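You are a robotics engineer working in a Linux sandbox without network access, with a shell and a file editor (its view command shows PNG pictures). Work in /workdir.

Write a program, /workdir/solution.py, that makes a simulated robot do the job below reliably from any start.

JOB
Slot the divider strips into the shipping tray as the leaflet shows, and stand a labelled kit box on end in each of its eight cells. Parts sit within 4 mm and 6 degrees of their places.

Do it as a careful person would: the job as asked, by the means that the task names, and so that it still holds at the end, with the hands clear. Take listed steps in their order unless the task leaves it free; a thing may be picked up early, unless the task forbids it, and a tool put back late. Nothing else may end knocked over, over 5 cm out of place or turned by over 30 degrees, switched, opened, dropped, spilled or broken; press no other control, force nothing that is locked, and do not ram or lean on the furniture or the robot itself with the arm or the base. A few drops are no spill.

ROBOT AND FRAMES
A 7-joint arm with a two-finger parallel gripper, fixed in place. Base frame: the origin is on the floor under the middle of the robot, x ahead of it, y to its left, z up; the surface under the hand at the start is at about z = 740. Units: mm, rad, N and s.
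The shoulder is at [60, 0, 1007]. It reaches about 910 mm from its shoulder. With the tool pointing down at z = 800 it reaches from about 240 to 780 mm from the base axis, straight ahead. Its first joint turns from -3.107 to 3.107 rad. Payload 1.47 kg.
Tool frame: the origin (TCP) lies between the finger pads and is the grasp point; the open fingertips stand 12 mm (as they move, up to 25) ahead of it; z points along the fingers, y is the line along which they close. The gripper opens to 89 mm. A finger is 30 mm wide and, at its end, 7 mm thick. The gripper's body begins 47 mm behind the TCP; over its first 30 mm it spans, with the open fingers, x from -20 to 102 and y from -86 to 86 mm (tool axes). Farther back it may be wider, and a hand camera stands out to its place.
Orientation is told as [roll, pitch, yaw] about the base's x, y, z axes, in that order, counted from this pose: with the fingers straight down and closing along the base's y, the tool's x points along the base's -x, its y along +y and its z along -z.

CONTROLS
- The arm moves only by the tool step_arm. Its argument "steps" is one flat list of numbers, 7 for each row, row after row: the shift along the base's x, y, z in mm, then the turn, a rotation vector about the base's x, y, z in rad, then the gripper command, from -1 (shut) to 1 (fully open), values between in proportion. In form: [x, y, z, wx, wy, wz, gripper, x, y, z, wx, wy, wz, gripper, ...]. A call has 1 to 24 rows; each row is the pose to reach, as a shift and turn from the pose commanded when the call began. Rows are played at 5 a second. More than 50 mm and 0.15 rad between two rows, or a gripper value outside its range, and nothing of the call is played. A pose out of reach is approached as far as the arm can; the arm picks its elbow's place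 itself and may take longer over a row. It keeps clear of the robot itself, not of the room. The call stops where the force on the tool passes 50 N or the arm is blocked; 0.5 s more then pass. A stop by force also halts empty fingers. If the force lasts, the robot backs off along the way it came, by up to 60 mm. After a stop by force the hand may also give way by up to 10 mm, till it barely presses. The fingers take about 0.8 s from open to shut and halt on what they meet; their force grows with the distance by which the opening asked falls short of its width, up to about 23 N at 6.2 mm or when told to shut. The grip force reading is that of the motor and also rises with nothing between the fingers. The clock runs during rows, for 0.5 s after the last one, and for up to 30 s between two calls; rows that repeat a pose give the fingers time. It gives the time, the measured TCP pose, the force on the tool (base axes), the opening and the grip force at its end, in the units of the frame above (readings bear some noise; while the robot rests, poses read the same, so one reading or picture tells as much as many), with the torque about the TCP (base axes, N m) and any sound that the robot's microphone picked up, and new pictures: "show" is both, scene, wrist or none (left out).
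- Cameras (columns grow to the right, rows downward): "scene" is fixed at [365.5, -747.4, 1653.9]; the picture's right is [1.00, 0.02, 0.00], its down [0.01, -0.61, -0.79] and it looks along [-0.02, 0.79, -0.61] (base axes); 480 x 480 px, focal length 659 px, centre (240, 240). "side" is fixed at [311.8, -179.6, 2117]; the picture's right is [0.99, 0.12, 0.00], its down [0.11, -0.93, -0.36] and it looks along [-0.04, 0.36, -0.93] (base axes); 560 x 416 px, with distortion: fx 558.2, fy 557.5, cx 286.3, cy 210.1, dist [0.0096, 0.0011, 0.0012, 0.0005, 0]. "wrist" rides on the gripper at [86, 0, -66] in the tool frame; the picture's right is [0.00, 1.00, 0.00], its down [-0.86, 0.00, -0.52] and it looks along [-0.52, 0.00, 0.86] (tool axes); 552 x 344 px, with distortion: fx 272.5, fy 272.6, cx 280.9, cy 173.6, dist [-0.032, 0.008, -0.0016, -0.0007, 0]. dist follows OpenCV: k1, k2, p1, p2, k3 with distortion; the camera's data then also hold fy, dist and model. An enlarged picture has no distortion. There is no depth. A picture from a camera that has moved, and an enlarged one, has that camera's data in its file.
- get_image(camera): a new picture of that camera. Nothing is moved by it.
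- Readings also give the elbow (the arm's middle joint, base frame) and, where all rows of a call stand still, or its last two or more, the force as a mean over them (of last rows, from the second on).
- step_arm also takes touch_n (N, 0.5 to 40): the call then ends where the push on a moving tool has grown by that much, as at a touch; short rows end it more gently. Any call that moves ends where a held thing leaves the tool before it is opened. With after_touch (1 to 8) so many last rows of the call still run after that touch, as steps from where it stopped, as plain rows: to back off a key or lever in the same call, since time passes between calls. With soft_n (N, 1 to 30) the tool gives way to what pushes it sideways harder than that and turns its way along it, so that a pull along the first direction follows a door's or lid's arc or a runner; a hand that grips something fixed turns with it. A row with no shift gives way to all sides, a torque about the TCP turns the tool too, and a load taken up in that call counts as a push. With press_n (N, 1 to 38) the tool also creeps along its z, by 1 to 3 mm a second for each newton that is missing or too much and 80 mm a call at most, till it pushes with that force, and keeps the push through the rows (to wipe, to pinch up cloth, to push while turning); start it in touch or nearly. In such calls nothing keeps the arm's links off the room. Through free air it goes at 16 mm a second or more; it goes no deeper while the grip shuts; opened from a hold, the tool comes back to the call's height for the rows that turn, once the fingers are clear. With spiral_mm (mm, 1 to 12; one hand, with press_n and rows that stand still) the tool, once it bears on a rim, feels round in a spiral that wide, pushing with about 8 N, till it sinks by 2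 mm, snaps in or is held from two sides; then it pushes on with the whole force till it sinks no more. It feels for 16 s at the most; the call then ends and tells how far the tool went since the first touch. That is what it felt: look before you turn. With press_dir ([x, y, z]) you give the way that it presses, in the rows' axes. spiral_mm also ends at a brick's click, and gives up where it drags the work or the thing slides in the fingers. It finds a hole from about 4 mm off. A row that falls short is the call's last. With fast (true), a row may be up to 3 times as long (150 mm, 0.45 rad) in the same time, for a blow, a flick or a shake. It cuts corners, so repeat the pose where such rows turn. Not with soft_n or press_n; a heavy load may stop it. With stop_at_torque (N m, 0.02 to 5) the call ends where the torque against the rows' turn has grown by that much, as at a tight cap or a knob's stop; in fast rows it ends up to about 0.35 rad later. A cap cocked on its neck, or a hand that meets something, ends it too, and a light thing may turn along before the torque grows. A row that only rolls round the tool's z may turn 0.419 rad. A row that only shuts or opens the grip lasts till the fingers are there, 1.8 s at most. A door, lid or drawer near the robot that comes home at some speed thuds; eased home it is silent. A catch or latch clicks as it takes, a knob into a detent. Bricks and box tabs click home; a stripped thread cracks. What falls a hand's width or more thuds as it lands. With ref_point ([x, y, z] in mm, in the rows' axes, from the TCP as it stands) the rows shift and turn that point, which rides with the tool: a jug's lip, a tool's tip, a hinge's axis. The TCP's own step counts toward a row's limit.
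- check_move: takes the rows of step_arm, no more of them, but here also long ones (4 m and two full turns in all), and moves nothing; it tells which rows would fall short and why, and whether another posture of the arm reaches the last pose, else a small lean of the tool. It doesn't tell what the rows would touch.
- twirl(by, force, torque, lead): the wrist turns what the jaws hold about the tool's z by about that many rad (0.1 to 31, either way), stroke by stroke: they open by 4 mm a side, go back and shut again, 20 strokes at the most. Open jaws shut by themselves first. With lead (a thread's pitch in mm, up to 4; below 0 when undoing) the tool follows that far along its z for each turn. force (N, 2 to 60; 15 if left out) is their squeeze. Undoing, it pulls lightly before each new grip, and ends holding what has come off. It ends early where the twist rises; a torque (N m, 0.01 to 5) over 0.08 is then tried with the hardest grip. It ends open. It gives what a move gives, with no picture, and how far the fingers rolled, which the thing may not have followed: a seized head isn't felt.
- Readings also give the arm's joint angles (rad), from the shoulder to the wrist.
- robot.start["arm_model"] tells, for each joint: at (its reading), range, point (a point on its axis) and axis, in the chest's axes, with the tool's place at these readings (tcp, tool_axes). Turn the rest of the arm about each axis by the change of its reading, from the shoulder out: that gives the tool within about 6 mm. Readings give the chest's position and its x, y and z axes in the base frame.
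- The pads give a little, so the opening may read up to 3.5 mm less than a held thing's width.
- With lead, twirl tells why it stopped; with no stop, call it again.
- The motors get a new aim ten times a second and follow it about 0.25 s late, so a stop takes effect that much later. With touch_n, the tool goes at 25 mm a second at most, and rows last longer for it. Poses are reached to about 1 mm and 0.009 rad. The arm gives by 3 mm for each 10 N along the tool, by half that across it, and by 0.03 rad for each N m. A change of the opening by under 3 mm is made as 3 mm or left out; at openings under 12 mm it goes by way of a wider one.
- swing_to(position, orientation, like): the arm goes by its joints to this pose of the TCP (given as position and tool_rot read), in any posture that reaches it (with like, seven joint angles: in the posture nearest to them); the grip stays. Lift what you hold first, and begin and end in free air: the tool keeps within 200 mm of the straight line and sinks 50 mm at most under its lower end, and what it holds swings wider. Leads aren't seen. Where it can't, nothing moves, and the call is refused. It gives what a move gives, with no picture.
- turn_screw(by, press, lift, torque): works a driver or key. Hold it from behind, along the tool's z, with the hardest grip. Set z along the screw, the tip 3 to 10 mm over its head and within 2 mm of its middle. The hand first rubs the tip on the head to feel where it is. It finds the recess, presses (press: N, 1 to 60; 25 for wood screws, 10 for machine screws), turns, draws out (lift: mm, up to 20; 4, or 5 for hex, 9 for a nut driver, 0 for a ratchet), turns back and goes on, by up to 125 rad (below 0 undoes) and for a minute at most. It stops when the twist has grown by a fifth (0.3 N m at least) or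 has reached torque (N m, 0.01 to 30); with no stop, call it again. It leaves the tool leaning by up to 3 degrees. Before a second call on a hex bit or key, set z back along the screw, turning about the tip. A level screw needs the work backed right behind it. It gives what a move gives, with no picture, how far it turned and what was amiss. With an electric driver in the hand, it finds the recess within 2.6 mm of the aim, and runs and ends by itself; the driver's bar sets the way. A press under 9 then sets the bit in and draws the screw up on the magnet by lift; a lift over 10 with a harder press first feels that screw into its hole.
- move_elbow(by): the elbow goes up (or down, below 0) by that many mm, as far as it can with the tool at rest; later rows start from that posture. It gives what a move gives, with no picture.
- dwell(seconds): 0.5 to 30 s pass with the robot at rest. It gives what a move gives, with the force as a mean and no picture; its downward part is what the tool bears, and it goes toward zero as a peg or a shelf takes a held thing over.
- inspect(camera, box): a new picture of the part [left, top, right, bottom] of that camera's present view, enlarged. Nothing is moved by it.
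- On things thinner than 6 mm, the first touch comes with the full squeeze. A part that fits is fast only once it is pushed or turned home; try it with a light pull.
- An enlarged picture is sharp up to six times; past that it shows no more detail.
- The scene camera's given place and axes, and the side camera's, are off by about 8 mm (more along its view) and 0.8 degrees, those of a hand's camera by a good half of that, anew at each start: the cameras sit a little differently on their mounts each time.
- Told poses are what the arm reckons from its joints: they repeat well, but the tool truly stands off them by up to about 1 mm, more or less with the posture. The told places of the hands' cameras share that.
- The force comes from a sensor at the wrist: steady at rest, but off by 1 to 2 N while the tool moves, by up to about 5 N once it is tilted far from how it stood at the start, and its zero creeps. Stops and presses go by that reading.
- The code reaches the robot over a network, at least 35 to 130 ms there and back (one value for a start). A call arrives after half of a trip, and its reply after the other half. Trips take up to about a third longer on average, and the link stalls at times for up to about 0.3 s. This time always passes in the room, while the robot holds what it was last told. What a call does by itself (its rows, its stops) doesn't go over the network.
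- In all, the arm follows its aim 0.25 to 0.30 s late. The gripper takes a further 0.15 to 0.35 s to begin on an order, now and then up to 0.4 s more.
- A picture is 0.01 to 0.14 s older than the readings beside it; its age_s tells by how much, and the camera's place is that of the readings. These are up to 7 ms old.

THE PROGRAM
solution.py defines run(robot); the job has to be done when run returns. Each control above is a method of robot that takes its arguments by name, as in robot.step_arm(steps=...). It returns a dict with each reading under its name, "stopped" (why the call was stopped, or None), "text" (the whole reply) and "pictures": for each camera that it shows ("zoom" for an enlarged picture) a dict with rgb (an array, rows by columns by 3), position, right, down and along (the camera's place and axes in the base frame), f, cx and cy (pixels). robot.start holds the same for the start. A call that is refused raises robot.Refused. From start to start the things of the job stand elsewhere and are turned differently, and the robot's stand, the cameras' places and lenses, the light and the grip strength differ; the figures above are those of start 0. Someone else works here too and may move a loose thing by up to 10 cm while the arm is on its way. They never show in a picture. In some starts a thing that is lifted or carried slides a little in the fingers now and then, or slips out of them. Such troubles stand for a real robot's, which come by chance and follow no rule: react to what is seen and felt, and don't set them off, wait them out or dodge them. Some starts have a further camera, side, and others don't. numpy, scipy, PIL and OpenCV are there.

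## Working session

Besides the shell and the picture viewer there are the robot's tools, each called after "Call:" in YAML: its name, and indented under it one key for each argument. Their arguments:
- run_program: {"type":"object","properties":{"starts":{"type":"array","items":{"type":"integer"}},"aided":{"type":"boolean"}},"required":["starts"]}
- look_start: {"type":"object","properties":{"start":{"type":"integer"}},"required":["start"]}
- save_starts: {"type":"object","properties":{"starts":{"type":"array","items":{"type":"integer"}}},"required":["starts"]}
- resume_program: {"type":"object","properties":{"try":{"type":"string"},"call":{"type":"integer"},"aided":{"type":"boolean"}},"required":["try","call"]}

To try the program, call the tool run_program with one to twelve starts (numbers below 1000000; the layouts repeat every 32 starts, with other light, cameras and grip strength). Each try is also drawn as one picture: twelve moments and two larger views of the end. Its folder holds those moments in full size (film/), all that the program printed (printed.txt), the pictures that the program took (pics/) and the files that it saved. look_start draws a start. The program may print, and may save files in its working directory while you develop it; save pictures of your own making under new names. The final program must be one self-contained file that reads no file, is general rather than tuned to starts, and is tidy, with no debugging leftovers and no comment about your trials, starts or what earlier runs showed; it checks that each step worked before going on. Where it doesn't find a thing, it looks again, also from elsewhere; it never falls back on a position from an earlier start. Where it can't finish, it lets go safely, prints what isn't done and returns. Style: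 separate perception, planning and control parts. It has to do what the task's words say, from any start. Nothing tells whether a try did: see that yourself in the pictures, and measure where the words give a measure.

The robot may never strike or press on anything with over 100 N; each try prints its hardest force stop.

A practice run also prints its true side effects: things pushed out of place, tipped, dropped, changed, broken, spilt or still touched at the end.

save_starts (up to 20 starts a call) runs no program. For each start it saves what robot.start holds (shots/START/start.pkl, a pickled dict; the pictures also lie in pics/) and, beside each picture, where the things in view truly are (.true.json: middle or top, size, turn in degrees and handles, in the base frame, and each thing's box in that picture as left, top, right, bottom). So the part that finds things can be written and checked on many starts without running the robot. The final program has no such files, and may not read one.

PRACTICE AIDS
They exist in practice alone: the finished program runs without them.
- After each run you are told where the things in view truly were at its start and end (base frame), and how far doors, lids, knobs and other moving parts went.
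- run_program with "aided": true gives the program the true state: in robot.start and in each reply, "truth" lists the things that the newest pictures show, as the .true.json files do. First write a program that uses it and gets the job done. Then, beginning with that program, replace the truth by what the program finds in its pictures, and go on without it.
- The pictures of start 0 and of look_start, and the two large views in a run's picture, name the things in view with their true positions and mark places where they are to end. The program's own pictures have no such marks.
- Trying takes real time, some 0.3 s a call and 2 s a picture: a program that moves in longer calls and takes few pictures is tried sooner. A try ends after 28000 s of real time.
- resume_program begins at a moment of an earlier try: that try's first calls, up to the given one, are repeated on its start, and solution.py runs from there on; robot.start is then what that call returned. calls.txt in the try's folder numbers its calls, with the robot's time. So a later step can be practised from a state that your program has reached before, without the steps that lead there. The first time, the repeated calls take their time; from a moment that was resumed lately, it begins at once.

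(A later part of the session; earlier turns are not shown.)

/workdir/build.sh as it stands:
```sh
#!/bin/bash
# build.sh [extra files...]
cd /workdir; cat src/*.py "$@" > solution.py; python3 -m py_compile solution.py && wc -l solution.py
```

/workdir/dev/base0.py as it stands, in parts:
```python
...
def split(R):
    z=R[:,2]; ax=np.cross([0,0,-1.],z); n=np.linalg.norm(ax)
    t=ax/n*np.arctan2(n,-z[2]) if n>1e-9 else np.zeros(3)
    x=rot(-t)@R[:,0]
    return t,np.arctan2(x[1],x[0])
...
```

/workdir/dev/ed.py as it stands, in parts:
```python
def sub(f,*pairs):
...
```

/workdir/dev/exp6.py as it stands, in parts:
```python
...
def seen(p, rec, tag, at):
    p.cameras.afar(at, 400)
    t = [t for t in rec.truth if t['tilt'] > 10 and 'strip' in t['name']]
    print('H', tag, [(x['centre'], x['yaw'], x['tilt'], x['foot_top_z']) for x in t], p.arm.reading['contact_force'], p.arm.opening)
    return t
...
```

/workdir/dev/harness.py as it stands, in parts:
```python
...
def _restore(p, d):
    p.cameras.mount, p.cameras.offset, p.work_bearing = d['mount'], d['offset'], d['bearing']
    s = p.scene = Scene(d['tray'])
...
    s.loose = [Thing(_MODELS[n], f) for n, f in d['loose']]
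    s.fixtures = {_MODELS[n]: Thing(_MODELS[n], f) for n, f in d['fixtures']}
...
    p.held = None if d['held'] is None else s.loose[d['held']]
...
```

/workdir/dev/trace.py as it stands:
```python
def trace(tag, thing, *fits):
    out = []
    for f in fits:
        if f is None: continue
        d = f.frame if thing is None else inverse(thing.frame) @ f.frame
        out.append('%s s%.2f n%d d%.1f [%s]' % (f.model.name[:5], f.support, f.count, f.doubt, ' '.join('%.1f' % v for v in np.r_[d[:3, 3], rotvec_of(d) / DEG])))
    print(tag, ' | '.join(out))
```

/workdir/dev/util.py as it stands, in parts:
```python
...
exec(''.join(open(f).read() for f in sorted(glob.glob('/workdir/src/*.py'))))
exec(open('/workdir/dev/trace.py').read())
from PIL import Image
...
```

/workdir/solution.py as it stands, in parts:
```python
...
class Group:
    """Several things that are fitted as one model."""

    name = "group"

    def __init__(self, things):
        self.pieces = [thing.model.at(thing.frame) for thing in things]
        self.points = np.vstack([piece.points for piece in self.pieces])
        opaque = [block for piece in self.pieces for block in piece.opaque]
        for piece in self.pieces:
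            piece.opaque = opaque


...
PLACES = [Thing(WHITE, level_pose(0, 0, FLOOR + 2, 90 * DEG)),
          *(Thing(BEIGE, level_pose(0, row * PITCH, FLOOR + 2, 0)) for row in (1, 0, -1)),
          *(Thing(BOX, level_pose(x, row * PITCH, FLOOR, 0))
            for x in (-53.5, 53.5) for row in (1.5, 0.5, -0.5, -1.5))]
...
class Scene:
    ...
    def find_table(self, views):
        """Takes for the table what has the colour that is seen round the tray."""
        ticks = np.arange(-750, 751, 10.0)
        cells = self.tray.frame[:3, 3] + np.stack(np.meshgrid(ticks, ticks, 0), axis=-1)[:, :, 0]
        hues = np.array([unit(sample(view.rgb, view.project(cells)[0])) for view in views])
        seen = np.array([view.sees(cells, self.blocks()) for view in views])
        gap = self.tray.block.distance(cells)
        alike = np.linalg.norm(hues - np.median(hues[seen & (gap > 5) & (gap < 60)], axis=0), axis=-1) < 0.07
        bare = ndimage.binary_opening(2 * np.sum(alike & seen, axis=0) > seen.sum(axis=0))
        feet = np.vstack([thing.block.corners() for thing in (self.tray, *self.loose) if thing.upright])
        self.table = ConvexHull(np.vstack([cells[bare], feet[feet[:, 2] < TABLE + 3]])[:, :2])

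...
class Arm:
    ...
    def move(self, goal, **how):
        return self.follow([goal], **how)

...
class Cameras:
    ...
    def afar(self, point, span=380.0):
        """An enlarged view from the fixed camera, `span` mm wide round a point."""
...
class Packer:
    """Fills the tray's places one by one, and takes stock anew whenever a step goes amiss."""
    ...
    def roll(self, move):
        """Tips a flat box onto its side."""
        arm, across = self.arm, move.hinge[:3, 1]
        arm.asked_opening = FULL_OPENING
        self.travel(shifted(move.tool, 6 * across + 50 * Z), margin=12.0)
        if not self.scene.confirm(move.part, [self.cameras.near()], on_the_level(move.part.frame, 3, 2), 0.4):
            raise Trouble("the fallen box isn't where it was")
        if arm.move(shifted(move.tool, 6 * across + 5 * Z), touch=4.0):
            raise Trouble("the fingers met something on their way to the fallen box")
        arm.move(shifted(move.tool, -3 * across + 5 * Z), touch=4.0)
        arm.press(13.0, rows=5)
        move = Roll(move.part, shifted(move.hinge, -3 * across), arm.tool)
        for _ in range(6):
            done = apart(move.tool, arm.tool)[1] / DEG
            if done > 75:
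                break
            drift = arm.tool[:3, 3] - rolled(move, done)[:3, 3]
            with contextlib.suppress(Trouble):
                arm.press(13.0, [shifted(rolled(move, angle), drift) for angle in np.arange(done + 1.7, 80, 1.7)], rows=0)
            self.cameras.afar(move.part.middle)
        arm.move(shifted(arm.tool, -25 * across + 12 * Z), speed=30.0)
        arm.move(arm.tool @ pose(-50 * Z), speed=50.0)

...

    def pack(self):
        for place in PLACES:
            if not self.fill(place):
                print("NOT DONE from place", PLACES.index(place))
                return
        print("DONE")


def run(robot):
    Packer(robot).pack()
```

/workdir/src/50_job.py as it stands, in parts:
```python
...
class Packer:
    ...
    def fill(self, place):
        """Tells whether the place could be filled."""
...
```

```bash
cd /workdir && cat dev/harness.py dev/trace.py dev/drop.py dev/cfg.py dev/exp8.py dev/off.py dev/t10.py dev/ed.py dev/sum.sh dev/final.py
```

```text
import pickle as _pk, traceback as _tb, time as _tm, copy as _cp
_MODELS = {m.name: m for m in (BOX, WHITE, BEIGE, LEAFLET, HOLDER)}
def _snap(p):
    if p is None or not getattr(p, 'scene', None): return None
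    s = p.scene
    return _cp.deepcopy(dict(mount=p.cameras.mount, offset=p.cameras.offset, tray=s.tray.frame, seated=[PLACES.index(x) for x in s.seated],
                loose=[(t.model.name, t.frame) for t in s.loose], fixtures=[(t.model.name, t.frame) for t in s.fixtures.values()],
                table=None if s.table is None else s.table.points[s.table.vertices], upset=p.upset, bearing=p.work_bearing, hold=p.hold, asked=p.arm.asked_opening,
                held=s.loose.index(p.held) if p.held in s.loose else None))
def _restore(p, d):
    p.cameras.mount, p.cameras.offset, p.work_bearing = d['mount'], d['offset'], d['bearing']
    s = p.scene = Scene(d['tray'])
    for k in d['seated']: s.mark(PLACES[k], True)
    s.loose = [Thing(_MODELS[n], f) for n, f in d['loose']]
    s.fixtures = {_MODELS[n]: Thing(_MODELS[n], f) for n, f in d['fixtures']}
    s.table = None if d.get('table') is None else ConvexHull(d['table']); p.upset = d.get('upset'); p.hold = d['hold']; p.arm.asked_opening = d['asked']
    p.held = None if d['held'] is None else s.loose[d['held']]
class _Rec:
    def __init__(s, r):
        s._r = r; s.start = r.start; s.Refused = r.Refused; s.packer = None; s.hook = None; s.truth = []
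        s.log = [('start', {}, s._strip(r.start))]
    def _strip(s, rep):
        d = dict(rep); d['pictures'] = {k: {a: b for a, b in v.items() if a != 'rgb'} for k, v in rep.get('pictures', {}).items()}
        return d
    def __getattr__(s, name):
        def call(**kw):
            s.log[-1][2]['state'] = _snap(s.packer)
            if s.hook: kw = s.hook(name, kw)
            rep = getattr(s._r, name)(**kw)
            s.log.append((name, kw, s._strip(rep)))
            if rep.get('truth') and rep.get('pictures'): s.truth = rep['truth']
            if 'position' in rep and name != 'inspect':
                print('  #%d t%.0f' % (len(s.log) - 1, rep['t']), rep['position'], rep['tool_rot'], rep['contact_force'], rep['opening'], (rep['stopped'] or '')[11:60], *[l for l in rep['text'].split('\n') if l.startswith(('heard', 'out of'))])
            return rep
        return call
def run(robot):
    rec = _Rec(robot)
    np.set_printoptions(precision=2, suppress=True, linewidth=200)
    g = globals()
    try:
        if 'RESUME' in g:
            folder, call = RESUME
            old = _pk.load(open(f'/workdir/runs/{folder}/log.pkl', 'rb'))
            rec.start = _pk.load(open(f'/workdir/runs/{folder}/first.pkl', 'rb'))
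            p = Packer(rec)
            rec.log = old[:call + 1]
            for n, k, r in rec.log: r['earlier'] = True
            p.arm.reading = [r for n, k, r in rec.log if n != 'inspect' and 'position' in r][-1]
            _restore(p, old[call][2]['state'])
        else:
            p = Packer(rec)
        _pk.dump(rec.start, open('first.pkl', 'wb'))
        rec.packer = p
        if 'experiment' in g: experiment(p, rec)
        else: p.pack()
    except Exception:
        print('CRASH', _tb.format_exc())
    rec.log[-1][2]['state'] = _snap(rec.packer)
    _pk.dump(rec.log, open('log.pkl', 'wb'))
    import resource; print('cpu', _tm.process_time(), 'MB', resource.getrusage(0).ru_maxrss // 1024)
    print(' ' * 3000)


def trace(tag, thing, *fits):
    out = []
    for f in fits:
        if f is None: continue
        d = f.frame if thing is None else inverse(thing.frame) @ f.frame
        out.append('%s s%.2f n%d d%.1f [%s]' % (f.model.name[:5], f.support, f.count, f.doubt, ' '.join('%.1f' % v for v in np.r_[d[:3, 3], rotvec_of(d) / DEG])))
    print(tag, ' | '.join(out))


def emulate(p, rec, picks, salt=0, span=(2.5, 7.5)):
    """Opens the fingers once in mid-carry, as a stand-in for a slip."""
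    rng = np.random.default_rng(int(abs(rec.start['pictures']['scene']['position'][0]) * 1000) + salt)
    which, when = rng.choice(picks), rng.uniform(*span)
    print('DROP plan', which, round(when, 1))
    st = dict(t0=None, done=False)
    plain = p.arm._call
    def call(control, **kw):
        if not p.held: st['t0'] = None
        elif st['t0'] is None: st['t0'] = p.arm.reading['t']
        if not st['done'] and p.held and len(p.scene.seated) == which and 'steps' in kw:
            rows = np.reshape(kw['steps'], (-1, 7))
            k = int(max(0, (st['t0'] + when - rec.log[-1][2].get('t', p.arm.reading['t'])) / 0.2))
            if k < len(rows) - 2:
                st['done'] = True
                rows = rows[:k + 4]; rows[k:, 6] = 2 * (p.held.model.size[1] + 9) / 89 - 1
                with contextlib.suppress(Trouble): plain(control, **dict(kw, steps=rows.ravel().tolist()))
                with contextlib.suppress(Trouble): plain(control, steps=[0, 0, 0, 0, 0, 0, -1])
                print('DROP at call', len(rec.log) - 1, apply(inverse(p.scene.tray.frame), (p.arm.tool @ p.hold)[:3, 3]))
                raise Trouble('the held thing left the tool (emulated)')
        return plain(control, **kw)
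    p.arm._call = call
    return st
def report(p, rec, since):
    T = {}
    for n, k, r in rec.log[since:]:
        for t in r.get('truth', []): T[(t['name'], tuple(np.round(np.array(t['centre']) / 8)))] = t
    back = inverse(p.scene.tray.frame)
    for t in T.values():
        if t['tilt'] > 4 and ('box' in t['name'] or 'divider' in t['name']):
            near = min(p.scene.loose, key=lambda x: np.linalg.norm(x.middle - t['centre']), default=None)
            print('TRUE', t['name'][:12], 'tray frame', apply(back, t['centre']).round(), 'r', round(radius(t['centre'])), 'tilt', t['tilt'], t['foot_top_z'],
                  'found', near and (near.model.name[:5], (near.middle - t['centre']).round(1), round(tilt_of(near.frame) / DEG), round(np.arcsin(abs(near.frame[2, 1])) / DEG)))
PICKS, SPAN = (4, 5, 6, 7, 8, 9), (4.5, 9.5)


def experiment(p, rec):
    st = emulate(p, rec, PICKS, span=SPAN)
    stock = p.take_stock
    def take():
        since = len(rec.log)
        stock()
        if p.lost_at is not None:
            report(p, rec, since); print('END at call', len(rec.log) - 1); raise SystemExit
    p.take_stock = take
    with contextlib.suppress(SystemExit): p.pack()
exec(open('/workdir/dev/util.py').read())
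import types, time
_h=open('/workdir/dev/harness.py').read(); exec(_h[:_h.index('class _Rec')])
class Run:
    def __init__(s,d):
        s.d=d='/workdir/runs/'+d; s.log=pickle.load(open(d+'/log.pkl','rb'))
        files=sorted(glob.glob(d+'/pics/*zoom.png'),key=lambda f:int(os.path.basename(f).split('_')[0]))
        s.shots=[k for k,(n,kw,r) in enumerate(s.log) if n=='inspect' and not r.get('earlier')]
        s.files=dict(zip(s.shots[::-1],files[::-1]))
    def state(s,k):
        return next(r['state'] for n,kw,r in s.log[k:] if r.get('state'))
    def packer(s,k):
        p=types.SimpleNamespace(cameras=types.SimpleNamespace(),arm=types.SimpleNamespace()); _restore(p,s.state(k)); return p
    def reading(s,k): return [r for n,kw,r in s.log[:k+1] if n!='inspect' and 'position' in r][-1]
    def view(s,k):
        st=s.state(len(s.log)-1); n,kw,r=s.log[k]; last=s.reading(k); tool=tool_of(last)
        pic=dict(r['pictures']['zoom'],rgb=np.array(Image.open(s.files[k]).convert('RGB')))
        if kw['camera']=='wrist': v=View(pic,st['mount'],[b.grown(.5).at(tool) for b in finger_blocks(last['opening']+2)])
        else:
            v=View(pic,np.eye(4),[b.at(tool) for b in finger_blocks(last['opening'])+body_blocks(last['opening'])]+arm_blocks(tool,last['elbow']))
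            v.mount=inverse(v.told)@st['offset']@v.told
        v.call,v.truth,v.cam=k,r.get('truth',[]),kw['camera']; return v
    def views(s,a,b=10**6): return [s.view(k) for k in s.shots if a<=k<=b]
def show(ims,cols=2,out='/workdir/viz/a.png',scale=1):
    h=max(i.shape[0] for i in ims); w=max(i.shape[1] for i in ims); rows=-(-len(ims)//cols)
    M=np.zeros((rows*h,cols*w,3),np.uint8)
    for k,i in enumerate(ims): M[k//cols*h:k//cols*h+i.shape[0],k%cols*w:k%cols*w+i.shape[1]]=i
    Image.fromarray(cv2.resize(M,None,fx=scale,fy=scale,interpolation=cv2.INTER_AREA)).save(out)
exec(open('/workdir/dev/off.py').read())
import re
ims=[]
def desc(move):
    if move is None: return None
    return f"{type(move).__name__} {move.part.middle} tilt {tilt_of(move.part.frame) / DEG:.0f}" + (f" cost {move.grip.cost:.0f} open {move.grip.opening} depth {move.grip.depth} lean {lean_of(move.part.frame @ move.grip.tool) / DEG:.0f} final {fit_for_tray(move.part.model,move.grip.hold)}" if isinstance(move, Take) else "")+(f" by {move.path[-1][:3,3]-move.path[0][:3,3]}" if isinstance(move,Slide) else '')
for d in sorted(x.split('/')[-1] for a in sys.argv[1:] for x in glob.glob(f'/workdir/runs/{a}*')):
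    txt=open(f'/workdir/runs/{d}/printed.txt').read()
    if 'TRUE' not in txt: continue
    R=Run(d); n=len(R.log)-1; sc=R.packer(n).scene
    V=[v for v in R.views(n-26) if v.cam=='wrist']; t0=time.time(); sc.find_table(V); t1=time.time()
    R.log[n][2]['state']['table']=sc.table.points[sc.table.vertices]; pickle.dump(R.log,open(R.d+'/log.pkl','wb'))
    place=next(p for p in PLACES if p not in sc.seated)
    m=next_move(sc,place,[]); t2=time.time()
    print(d,n,'%.1f %.1f'%(t1-t0,t2-t1),desc(m))
    im=np.full((330,330,3),255,np.uint8); P=lambda p:np.int32((np.array(p)[...,:2]*(1,-1)+(300,1050))/4.2)
    cv2.polylines(im,[P(sc.table.points[sc.table.vertices])],True,(0,160,0))
    for b in sc.blocks(): cv2.polylines(im,[cv2.convexHull(P(b.corners()))],True,(0,0,0))
    cv2.circle(im,tuple(map(int,P(SHOULDER))),15,(0,0,0))
    def hand(T,o,c):
        for b in finger_blocks(o)+body_blocks(o): cv2.polylines(im,[cv2.convexHull(P(b.at(T).corners()))],True,c)
    if isinstance(m,Take):
        hand(m.part.frame@m.grip.tool,m.grip.opening,(255,0,0))
        if not fit_for_tray(m.part.model,m.grip.hold):
            room=Room(sc,m.part); rest=choose_rest(room,itertools.chain.from_iterable(rests_of(room)),m.grip.hold,m.grip.opening)
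            cv2.polylines(im,[cv2.convexHull(P(Thing(m.part.model,rest).block.corners()))],True,(0,0,255)); m.part.frame=rest
            m2=next_move(sc,place,[]); print('      then',desc(m2), 'rest lean %.0f'%(lean_of(rest@m.grip.tool)/DEG), 'bend %.0f'%(Posture(m2.part.frame@m2.grip.tool).bend/DEG)); hand(m2.part.frame@m2.grip.tool,20,(200,0,200))
    cv2.putText(im,d,(5,320),0,.5,(0,0,0)); ims.append(im)
show(ims,4)
def sub(f,*pairs):
    import glob
    f=glob.glob('/workdir/src/'+f+'*')[0] if f[0].isdigit() else f
    s=open(f).read()
    for a,b in zip(pairs[::2],pairs[1::2]):
        if isinstance(a,tuple):
            i=s.index(a[0]); j=s.index(a[1],i) if a[1] else len(s); s=s[:i]+b+s[j:]
        else:
            assert s.count(a)==1,(f,a,s.count(a)); s=s.replace(a,b)
    open(f,'w').write(s)
#!/bin/bash
cd /workdir; for d in runs/$1_*; do echo "== ${d#runs/}"; grep -nE "Looking again|DROP|TRUE|END at|DONE|CRASH|^cpu|heard|left the tool|^[A-Za-z]*Error|Not done" $d/printed.txt | cut -c1-${2:-190}; done
exec(open('/workdir/dev/util.py').read())
def plainlog(d): return pickle.load(open(f'/workdir/runs/{d}/log.pkl','rb'))
if __name__=='__main__':
  for d in sys.argv[1:]:
    log=plainlog(d)
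    T=[r['truth'] for n,k,r in log if r.get('truth')][-1]
    if d==sys.argv[1]: print(T[0]); print(T[-1]); print([t for t in T if 'box' in t['name']][0])
    tr=[t for t in T if 'tray' in t['name']][0]; F=tpose(tr)
    print(d,' '.join('(%.1f %.1f %.1f)'%tuple(apply(inverse(F),t['centre'])) for t in T if 'box' in t['name'] or 'divider' in t['name']))
```

```bash
cd /workdir && cat > final.sh <<'EOF'
#!/bin/bash
cd /workdir; cat src/*.py | grep -vE '^\s*trace\(|# dev$' | cat -s > /tmp/f.py; cat src/*.py | grep -vE '^\s*trace\(|# dev$' > solution.py; python3 -m py_compile solution.py && wc -l solution.py
EOF
chmod +x final.sh; sed -i 's#cat src/\*.py | grep -vE .^\\s\*trace\\(|\# dev\$. | cat -s > /tmp/f.py; ##' final.sh; cat final.sh
python3 - <<'EOF'
exec(open('/workdir/dev/ed.py').read())
sub('10','''    name = "group"

''','')
sub('/workdir/dev/trace.py','f.model.name[:5]',"getattr(f.model, 'name', 'group')[:5]")
sub('50','            self.cameras.afar(move.part.middle)\n','            self.cameras.afar(move.part.middle)  # dev\n',
('    def pack(self):',None),'''    def pack(self):
        """Fills the places in their order and takes the hand away; gives the places that stay empty."""
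        all(map(self.fill, PLACES))
        for step in (self.free_hand, self.straighten_arm):
            with contextlib.suppress(Trouble):
                step()
        return [place for place in PLACES if not self.scene or place not in self.scene.seated]


def run(robot):
    empty = collections.Counter(place.model.name for place in Packer(robot).pack())
    if empty:
        print("Not done. Still to go into the tray: " + ", ".join(f"{count} x {name}" for name, count in empty.items()))
    else:
        print("The four strips and the eight boxes are in the tray.")
''')
sub('/workdir/dev/harness.py','else: p.pack()',"else: print('NOT DONE' if p.pack() else 'DONE')")
sub('27','''        bare = ndimage.binary_opening(2 * np.sum(alike & seen, axis=0) > seen.sum(axis=0))
''','''        patches = ndimage.label(ndimage.binary_opening(2 * np.sum(alike & seen, axis=0) > seen.sum(axis=0)))[0]
        bare = np.isin(patches, patches[(gap < 60) & (patches > 0)])
''')
EOF
cat dev/util.py | head -30; ./build.sh dev/trace.py; python3 dev/t10.py 028 029
```

```text
#!/bin/bash
cd /workdir; cat src/*.py | grep -vE '^\s*trace\(|# dev$' > solution.py; python3 -m py_compile solution.py && wc -l solution.py
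import os; os.environ["OMP_NUM_THREADS"]=os.environ["OPENBLAS_NUM_THREADS"]="1"
import json,glob,sys,os,pickle
sys.path.insert(0,'/workdir')
exec(''.join(open(f).read() for f in sorted(glob.glob('/workdir/src/*.py'))))
exec(open('/workdir/dev/trace.py').read())
from PIL import Image
from mont import mont
np.set_printoptions(precision=2,suppress=True,linewidth=160)
def loadpic(path):
    d=json.load(open(path[:-4]+'.json')); d['rgb']=np.array(Image.open(path).convert('RGB')); return d
def draw(view,items,s=2,blocks=()):
    im=cv2.resize(view.rgb.astype(np.uint8),None,fx=s,fy=s,interpolation=cv2.INTER_CUBIC)
    for model,fit in items:
        fr=fit.frame if hasattr(fit,'frame') else fit
        P=apply(fr,model.points); ok=view.sees(P,[b.grown(-.3).at(fr) for b in model.opaque]+list(blocks))
        good=set()
        for m in getattr(fit,'matches',()):
            if m[0] is view: good=set(m[1])
        for i,p in zip(np.flatnonzero(ok),view.project(P[ok])[0]):
            cv2.circle(im,tuple(int(round(x)) for x in ((p+.5)*s-.5)*16),20,(0,255,0) if i in good else (255,0,0),-1,cv2.LINE_AA,4)
    return im
def v6(T): return np.r_[T[:3,3],rotvec_of(T)/DEG]
def loadrun(d):
    """list of (name,kw,reply) with rgb restored"""
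    d=d if d.startswith('/') else '/workdir/runs/'+d
    log=pickle.load(open(glob.glob(d+'/**/log.pkl',recursive=True)[0],'rb'))
    files={}
    for f in sorted(glob.glob(d+'/pics/*.png'),key=lambda f:int(os.path.basename(f).split('_')[0])): files.setdefault(f[:-4].split('_')[-1],[]).append(f)
    for name,kw,rep in log:
        for cam,p in rep['pictures'].items():
2136 solution.py
028_start44 157 0.2 3.9 Slide [579.44 193.74 818.29] tilt 84 by [-45.  -21.8   0. ]
028_start45 67 0.2 3.4 Take [595.76 -90.72 742.43] tilt 90 cost 144 open 89.0 depth 1 lean 0 final False
      then Take [349.45 370.67 892.  ] tilt 90 cost 11 open 26.0 depth None lean 90 final True rest lean 0 bend 104
028_start46 99 0.2 2.5 Take [601.93 186.4  789.  ] tilt 0 cost 0 open 20.0 depth None lean 0 final True
028_start47 99 0.2 3.3 Take [539.83 142.38 835.56] tilt 89 cost 92 open 89.0 depth 18 lean 1 final False
      then Take [156.81 360.24 892.  ] tilt 90 cost 11 open 26.0 depth None lean 90 final True rest lean 0 bend 93
028_start48 161 0.2 3.3 Take [602.5  138.08 759.83] tilt 91 cost 95 open 89.0 depth 1 lean 9 final False
      then Take [238.04 397.17 892.  ] tilt 90 cost 15 open 26.0 depth None lean 90 final True rest lean 0 bend 96
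028_start49 127 0.2 3.4 Take [666.27 187.56 805.29] tilt 90 cost 95 open 89.0 depth 1 lean 22 final False
      then Take [275.36 314.54 892.  ] tilt 90 cost 11 open 26.0 depth None lean 90 final True rest lean 0 bend 95
028_start51 119 0.2 3.3 Take [615.29 185.79 802.52] tilt 90 cost 109 open 89.0 depth 1 lean 20 final False
      then Take [238.87 372.2  892.  ] tilt 90 cost 15 open 26.0 depth None lean 90 final True rest lean 0 bend 91
028_start64 148 0.2 1.1 Take [521.08  73.18 789.  ] tilt 0 cost 0 open 20.0 depth None lean 0 final True
028_start65 186 0.2 3.5 Take [649.4  272.87 764.59] tilt 90 cost 95 open 89.0 depth 1 lean 0 final False
      then Take [193.36 447.43 892.  ] tilt 90 cost 15 open 26.0 depth None lean 90 final True rest lean 0 bend 92
028_start67 82 0.2 0.2 Slide [537.75  82.19 789.95] tilt 43 by [-48.47  12.29   0.  ]
029_start68 343 0.2 1.7 Take [143.23 525.45 815.  ] tilt 0 cost 0 open 58.0 depth None lean 0 final True
029_start71 221 0.2 3.7 Take [252.2  596.04 815.  ] tilt 0 cost 0 open 58.0 depth None lean 0 final True
029_start74 221 0.2 0.2 Take [416.45 456.8  826.27] tilt 32 cost 13 open 64.0 depth None lean 32 final True
029_start77 201 0.2 4.0 Take [381.03 385.69 815.69] tilt 0 cost 0 open 58.0 depth None lean 0 final True
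```

View /workdir/viz/a.png

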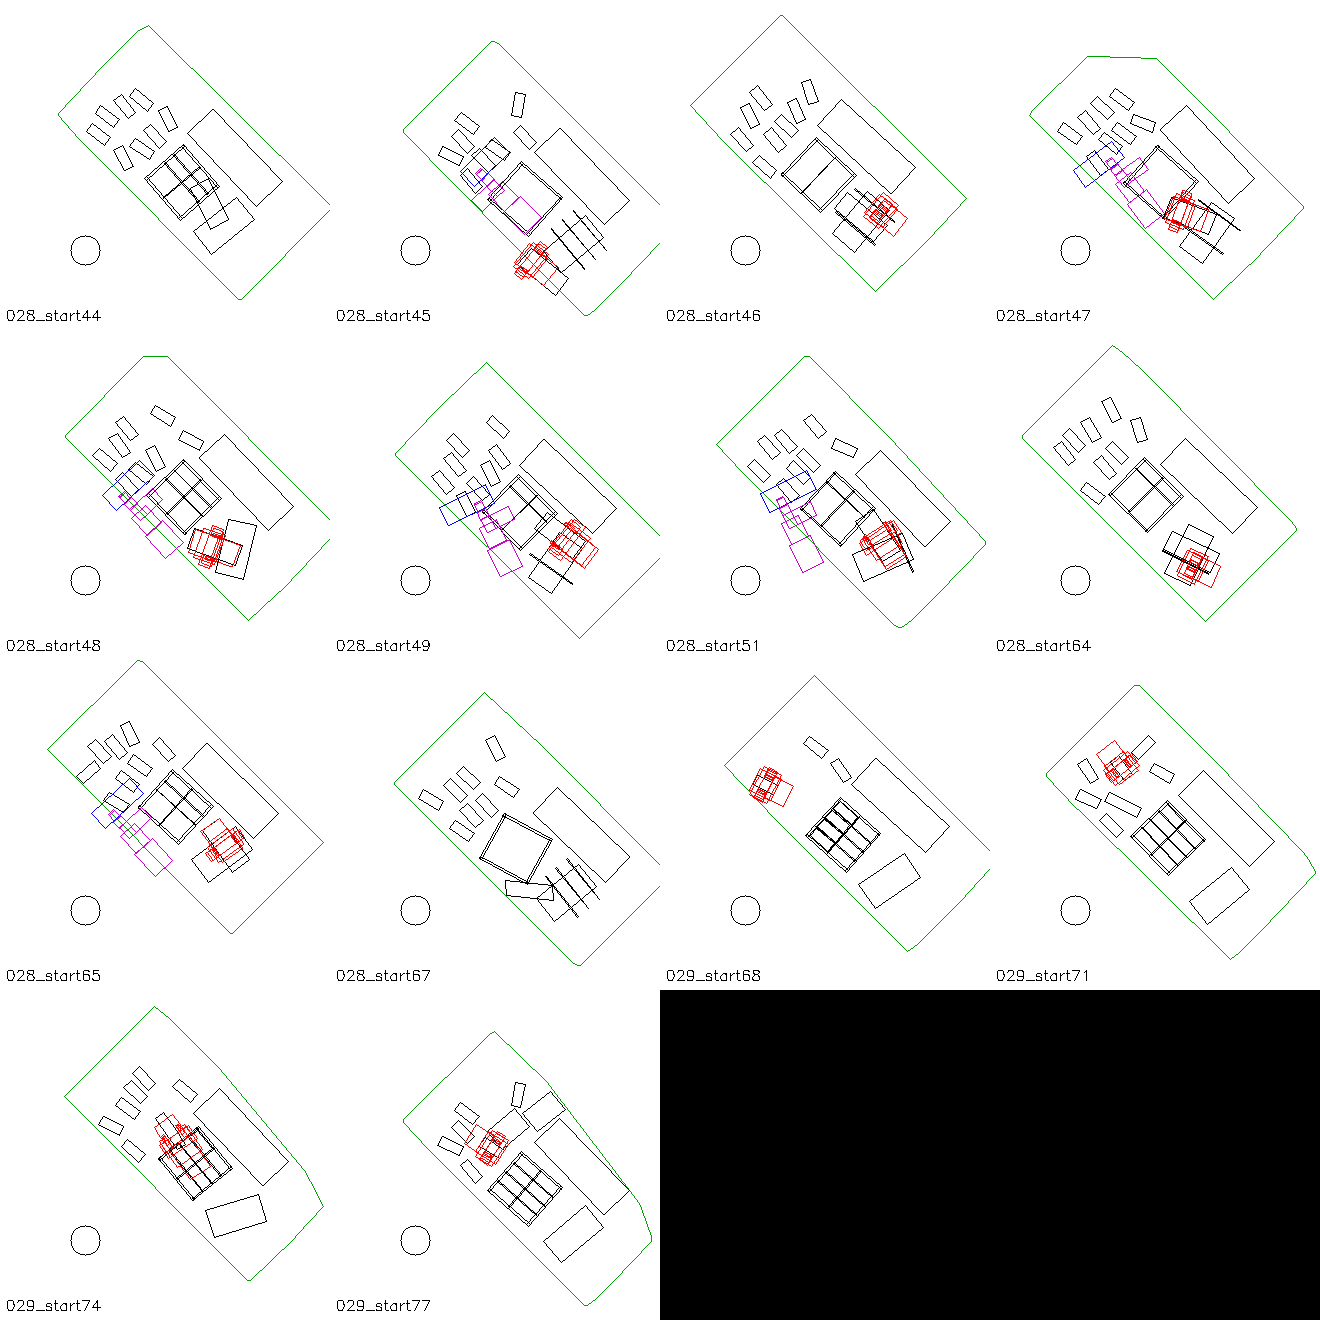

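```bash
cd /workdir && ./final.sh && grep -n "trace" solution.py
```

```text
2109 solution.py
671:    doubt = np.sqrt(np.trace(level_shifts @ np.linalg.solve(stiffness, level_shifts.T)))
```

Call:
run_program:
  starts: [75,79]

```text
start 75: the program ran to its end; ended at 858 s after 548 calls; force stops 0; side effects: none; picture: runs/030_start75/film.png
truly, at the start (base frame, mm): shipping tray middle [426.0, 284.0, 775.0], turned -45.0 degrees; white divider strip middle [513.0, 27.0, 789.0], turned -54.0 degrees; beige divider strip middle [561.0, 63.0, 789.0], turned -54.0 degrees; beige divider strip middle [610.0, 98.0, 789.0], turned -54.0 degrees; beige divider strip middle [658.0, 133.0, 789.0], turned -54.0 degrees; labelled kit box middle [202.0, 329.0, 815.0], turned -26.0 degrees; labelled kit box middle [245.0, 389.0, 815.0], turned -45.0 degrees; labelled kit box middle [301.0, 418.0, 815.0], turned -45.0 degrees; labelled kit box middle [422.0, 531.0, 815.0], turned -35.0 degrees; labelled kit box middle [83.0, 413.0, 815.0], turned -35.0 degrees; labelled kit box middle [113.0, 514.0, 815.0], turned -18.0 degrees; labelled kit box middle [211.0, 586.0, 815.0], turned -25.0 degrees; labelled kit box middle [368.0, 653.0, 815.0], turned -39.0 degrees
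truly, at the end (base frame, mm): shipping tray middle [426.0, 284.0, 775.0], turned -45.0 degrees; white divider strip middle [426.0, 285.0, 791.0], turned 45.0 degrees; beige divider strip middle [391.0, 249.0, 791.0], turned -45.0 degrees; beige divider strip middle [461.0, 320.0, 791.0], turned -45.0 degrees; beige divider strip middle [426.0, 285.0, 791.0], turned -45.0 degrees; labelled kit box middle [442.0, 376.0, 820.0], turned -45.0 degrees; labelled kit box middle [518.0, 299.0, 820.0], turned -45.0 degrees; labelled kit box middle [336.0, 271.0, 820.0], turned -45.0 degrees; labelled kit box middle [405.0, 339.0, 820.0], turned -45.0 degrees; labelled kit box middle [448.0, 229.0, 820.0], turned -45.0 degrees; labelled kit box middle [482.0, 264.0, 820.0], turned -46.0 degrees; labelled kit box middle [370.0, 305.0, 820.0], turned -45.0 degrees; labelled kit box middle [411.0, 193.0, 820.0], turned -48.0 degrees; leaflet middle [668.0, 364.0, 873.0], turned -46.0 degrees; strip holder middle [586.0, 81.0, 751.0], turned -54.0 degrees
Looking again: the arm stopped in row 4: the held thing left the tool; the commanded pose is now the measured one.
The four strips and the eight boxes are in the tray.

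start 79: the program ran to its end; ended at 669 s after 410 calls; force stops 0; side effects: none; picture: runs/030_start79/film.png
truly, at the start (base frame, mm): shipping tray middle [417.0, 283.0, 775.0], turned -42.0 degrees; white divider strip middle [557.0, 0.0, 789.0], turned -36.0 degrees; beige divider strip middle [592.0, 48.0, 789.0], turned -36.0 degrees; beige divider strip middle [627.0, 97.0, 789.0], turned -36.0 degrees; beige divider strip middle [663.0, 145.0, 789.0], turned -36.0 degrees; labelled kit box middle [153.0, 365.0, 815.0], turned -53.0 degrees; labelled kit box middle [207.0, 448.0, 815.0], turned -38.0 degrees; labelled kit box middle [264.0, 490.0, 815.0], turned -37.0 degrees; labelled kit box middle [343.0, 532.0, 815.0], turned -21.0 degrees; labelled kit box middle [36.0, 487.0, 815.0], turned -36.0 degrees; labelled kit box middle [117.0, 535.0, 815.0], turned -48.0 degrees; labelled kit box middle [172.0, 595.0, 815.0], turned -45.0 degrees; labelled kit box middle [256.0, 633.0, 815.0], turned -36.0 degrees; leaflet middle [630.0, 416.0, 873.0], turned -47.0 degrees
truly, at the end (base frame, mm): shipping tray middle [417.0, 284.0, 775.0], turned -42.0 degrees; white divider strip middle [418.0, 285.0, 791.0], turned 48.0 degrees; beige divider strip middle [385.0, 247.0, 791.0], turned -42.0 degrees; beige divider strip middle [451.0, 321.0, 791.0], turned -42.0 degrees; beige divider strip middle [417.0, 284.0, 791.0], turned -42.0 degrees; labelled kit box middle [327.0, 264.0, 820.0], turned -44.0 degrees; labelled kit box middle [393.0, 339.0, 820.0], turned -41.0 degrees; labelled kit box middle [428.0, 375.0, 820.0], turned -41.0 degrees; labelled kit box middle [360.0, 304.0, 820.0], turned -42.0 degrees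; labelled kit box middle [408.0, 195.0, 820.0], turned -41.0 degrees; labelled kit box middle [508.0, 305.0, 820.0], turned -42.0 degrees; labelled kit box middle [474.0, 268.0, 820.0], turned -42.0 degrees; labelled kit box middle [441.0, 231.0, 820.0], turned -41.0 degrees; leaflet middle [630.0, 416.0, 873.0], turned -47.0 degrees
The four strips and the eight boxes are in the tray.
```

View /workdir/runs/030_start75/film.png

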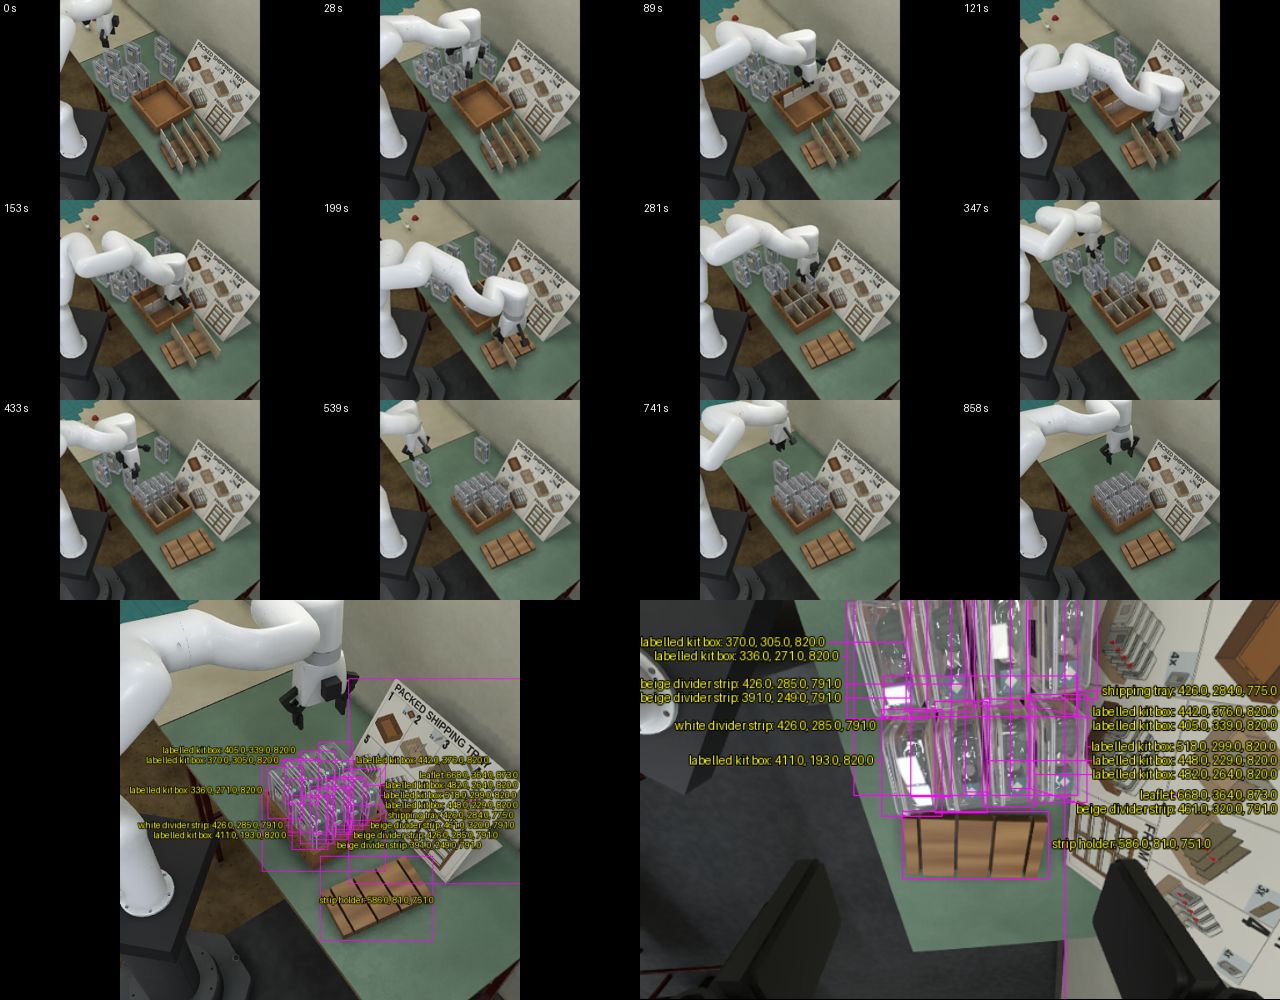

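```bash
cd /workdir && mkdir -p keep && cp solution.py keep/fallback_030.py && git init -q 2>/dev/null; git add src dev/*.py dev/*.sh *.sh 2>/dev/null && git -c user.name=a -c user.email=a@b commit -qm "fallback 030" ; ls runs/030_start75; df -h /workdir | tail -1; du -sh runs
```

```text
calls.txt
film
film.png
pics
printed.txt
solution.py
/dev/vda        252G  3.9G   78G   5% /
2.4G	runs
```

```bash
cd /workdir && python3 - <<'EOF'
import pickle
L=pickle.load(open('/workdir/runs/028_start47/log.pkl','rb'))
print(L[99][0], {k:(v if k not in('truth','state','pictures') else '..') for k,v in L[99][2].items()})
print(L[99][2]['pictures'])
EOF
```

```text
inspect {'stopped': None, 'text': '3.12 times; it has an f, cx and cy of its own', '3.12 times; it has an f, cx and cy of its own': '', 'truth': '..', 'pictures': '..', 'state': '..'}
{'zoom': {'position': array([ 531.3, -536.4, 1411. ]), 'right': array([0.9737, 0.2276, 0.    ]), 'down': array([ 0.1283, -0.5488, -0.826 ]), 'along': array([-0.188 ,  0.8044, -0.5636]), 'f': 1324.7, 'cx': 149.6, 'cy': 168.3, 'age_s': 0.087}}
```

```bash
cd /workdir && python3 - <<'EOF'
exec(open('/workdir/dev/ed.py').read())
sub('/workdir/dev/harness.py',"""        if 'RESUME' in g:
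            folder, call = RESUME
            old = _pk.load(open(f'/workdir/runs/{folder}/log.pkl', 'rb'))
""","""        if robot.start.get('t') != 0:
            folder, call, old = _match(robot.start); print('resumed', folder, call)
""","""            _restore(p, old[call][2]['state'])
""","""            _restore(p, old[call][2]['state']); p.stale = old[call][2]['state'].get('stale', p.scene.table is None)
""","upset=p.upset,","upset=p.upset, stale=p.stale,",
"def run(robot):","""def _match(start):
    import glob, os
    def key(r): return str([r.get('t'), r.get('position'), [(v['position'], v['cx'], v['age_s']) for v in r.get('pictures', {}).values()]])
    for f in sorted(glob.glob('/workdir/runs/*/log.pkl'), reverse=True):
        old = _pk.load(open(f, 'rb'))
        for k, (n, kw, r) in enumerate(old):
            if r.get('t') == start.get('t') and r.get('text') == start.get('text') and key(r) == key(start): return f.split('/')[-2], k, old
def run(robot):""")
EOF
cat > dev/exp9.py <<'EOF'


def experiment(p, rec):
    """Goes on until no part lies about any more."""
    p.MOVES = globals().get('MOVES', 6)
    for place in PLACES:
        if place in p.scene.seated: continue
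        ok = p.fill(place)
        print('FILLED' if ok else 'NOT DONE', PLACES.index(place))
        if not ok or all(t.upright for t in p.scene.loose): break
EOF
./build.sh dev/trace.py dev/exp9.py dev/harness.py
```

```text
2215 solution.py
```

Call:
resume_program:
  try: "028_start47"
  call: 99
  aided: true

```text
start 47: the program ran to its end; ended at 235 s after 0 calls; force stops 0; side effects: none; picture: runs/031_start47/film.png
truly, at the start (base frame, mm): shipping tray middle [417.0, 283.0, 775.0], turned -42.0 degrees; white divider strip middle [557.0, 0.0, 789.0], turned -36.0 degrees; beige divider strip middle [592.0, 48.0, 789.0], turned -36.0 degrees; beige divider strip middle [627.0, 97.0, 789.0], turned -36.0 degrees; beige divider strip middle [663.0, 145.0, 789.0], turned -36.0 degrees; labelled kit box middle [153.0, 365.0, 815.0], turned -53.0 degrees; labelled kit box middle [207.0, 448.0, 815.0], turned -38.0 degrees; labelled kit box middle [264.0, 490.0, 815.0], turned -37.0 degrees; labelled kit box middle [343.0, 532.0, 815.0], turned -21.0 degrees; labelled kit box middle [36.0, 487.0, 815.0], turned -36.0 degrees; labelled kit box middle [117.0, 535.0, 815.0], turned -48.0 degrees; labelled kit box middle [172.0, 595.0, 815.0], turned -45.0 degrees; labelled kit box middle [256.0, 633.0, 815.0], turned -36.0 degrees
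truly, at the end (base frame, mm): shipping tray middle [417.0, 283.0, 775.0], turned -42.0 degrees; white divider strip middle [540.0, 142.0, 835.0], turned -21.0 degrees; beige divider strip middle [591.0, 47.0, 789.0], turned -36.0 degrees; beige divider strip middle [627.0, 97.0, 789.0], turned -36.0 degrees; beige divider strip middle [663.0, 145.0, 789.0], turned -36.0 degrees; labelled kit box middle [153.0, 365.0, 815.0], turned -53.0 degrees; labelled kit box middle [207.0, 448.0, 815.0], turned -38.0 degrees; labelled kit box middle [264.0, 490.0, 815.0], turned -37.0 degrees; labelled kit box middle [343.0, 532.0, 815.0], turned -21.0 degrees; labelled kit box middle [36.0, 487.0, 815.0], turned -36.0 degrees; labelled kit box middle [117.0, 535.0, 815.0], turned -48.0 degrees; labelled kit box middle [172.0, 595.0, 815.0], turned -45.0 degrees; labelled kit box middle [256.0, 633.0, 815.0], turned -36.0 degrees
```

```bash
cd /workdir && cut -c1-200 runs/031_start47/printed.txt | head -20; python3 - <<'EOF'
import pickle
L=pickle.load(open('/workdir/runs/031_start47/log.pkl','rb'))
print({k:(v if k not in('truth','state','pictures','arm_model') else '..') for k,v in L[0][2].items()}); print(L[0][2]['pictures'])
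EOF
```

```text
CRASH Traceback (most recent call last):
  File "solution.py", line 2197, in run
    folder, call, old = _match(robot.start); print('resumed', folder, call)
    ^^^^^^^^^^^^^^^^^
TypeError: cannot unpack non-iterable NoneType object

cpu 1.911604144 MB 127
                                                                                                                                                                                                        
{'stopped': None, 'text': '3.12 times; it has an f, cx and cy of its own', 't': 235.3, 'position': [24.1, 410.3, 1059.4], 'tool_rot': [0.005, 0.298, -0.403], 'contact_force': [0.2, 0.5, 0.7], 'ft_torque': [-0.08, 0.01, 0.01], 'opening': 88.4, 'gripper_force': 0.1, 'joint angles': [0.614, -0.459, 0.721, 2.126, 0.607, 1.368, -1.574], 'elbow': [-37.0, -26.3, 1287.0], 'chest position': [-0.1, -0.0, 1007.1], 'chest axes': [[1.0, 0.0, 0.0], [0.0, 1.0, 0.0], [0.0, 0.0, 1.0]], '3.12 times; it has an f, cx and cy of its own': '', 'truth': '..', 'pictures': '..', 'arm_model': '..', 'state': '..'}
{'zoom': {'position': array([ 531.3, -536.4, 1411. ]), 'right': array([0.9737, 0.2276, 0.    ]), 'down': array([ 0.1283, -0.5488, -0.826 ]), 'along': array([-0.188 ,  0.8044, -0.5636]), 'f': 1324.7, 'cx': 149.6, 'cy': 168.3, 'age_s': 0.087}}
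```

```bash
cd /workdir && rm -rf runs/031_start47/log.pkl && python3 - <<'EOF'
exec(open('/workdir/dev/ed.py').read())
sub('/workdir/dev/harness.py',"[r.get('t'), r.get('position'), [(v","[[(v","r.get('t') == start.get('t') and ","")
EOF
./build.sh dev/trace.py dev/exp9.py dev/harness.py
```

```text
2215 solution.py
```

Call:
resume_program:
  try: "028_start47"
  call: 99
  aided: true

```text
start 47: the program ran to its end; ended at 335 s after 54 calls; force stops 0; side effects: none; picture: runs/032_start47/film.png
truly, at the start (base frame, mm): shipping tray middle [417.0, 283.0, 775.0], turned -42.0 degrees; white divider strip middle [557.0, 0.0, 789.0], turned -36.0 degrees; beige divider strip middle [592.0, 48.0, 789.0], turned -36.0 degrees; beige divider strip middle [627.0, 97.0, 789.0], turned -36.0 degrees; beige divider strip middle [663.0, 145.0, 789.0], turned -36.0 degrees; labelled kit box middle [153.0, 365.0, 815.0], turned -53.0 degrees; labelled kit box middle [207.0, 448.0, 815.0], turned -38.0 degrees; labelled kit box middle [264.0, 490.0, 815.0], turned -37.0 degrees; labelled kit box middle [343.0, 532.0, 815.0], turned -21.0 degrees; labelled kit box middle [36.0, 487.0, 815.0], turned -36.0 degrees; labelled kit box middle [117.0, 535.0, 815.0], turned -48.0 degrees; labelled kit box middle [172.0, 595.0, 815.0], turned -45.0 degrees; labelled kit box middle [256.0, 633.0, 815.0], turned -36.0 degrees
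truly, at the end (base frame, mm): shipping tray middle [417.0, 284.0, 775.0], turned -42.0 degrees; white divider strip middle [417.0, 283.0, 791.0], turned -132.0 degrees; beige divider strip middle [592.0, 48.0, 789.0], turned -36.0 degrees; beige divider strip middle [627.0, 96.0, 789.0], turned -36.0 degrees; beige divider strip middle [663.0, 145.0, 789.0], turned -36.0 degrees; labelled kit box middle [153.0, 365.0, 815.0], turned -53.0 degrees; labelled kit box middle [207.0, 448.0, 815.0], turned -38.0 degrees; labelled kit box middle [264.0, 490.0, 815.0], turned -37.0 degrees; labelled kit box middle [343.0, 532.0, 815.0], turned -21.0 degrees; labelled kit box middle [36.0, 487.0, 815.0], turned -36.0 degrees; labelled kit box middle [117.0, 535.0, 815.0], turned -48.0 degrees; labelled kit box middle [172.0, 595.0, 815.0], turned -45.0 degrees; labelled kit box middle [256.0, 633.0, 815.0], turned -36.0 degrees; leaflet middle [630.0, 416.0, 873.0], turned -47.0 degrees; strip holder middle [610.0, 73.0, 751.0], turned -36.0 degrees
```

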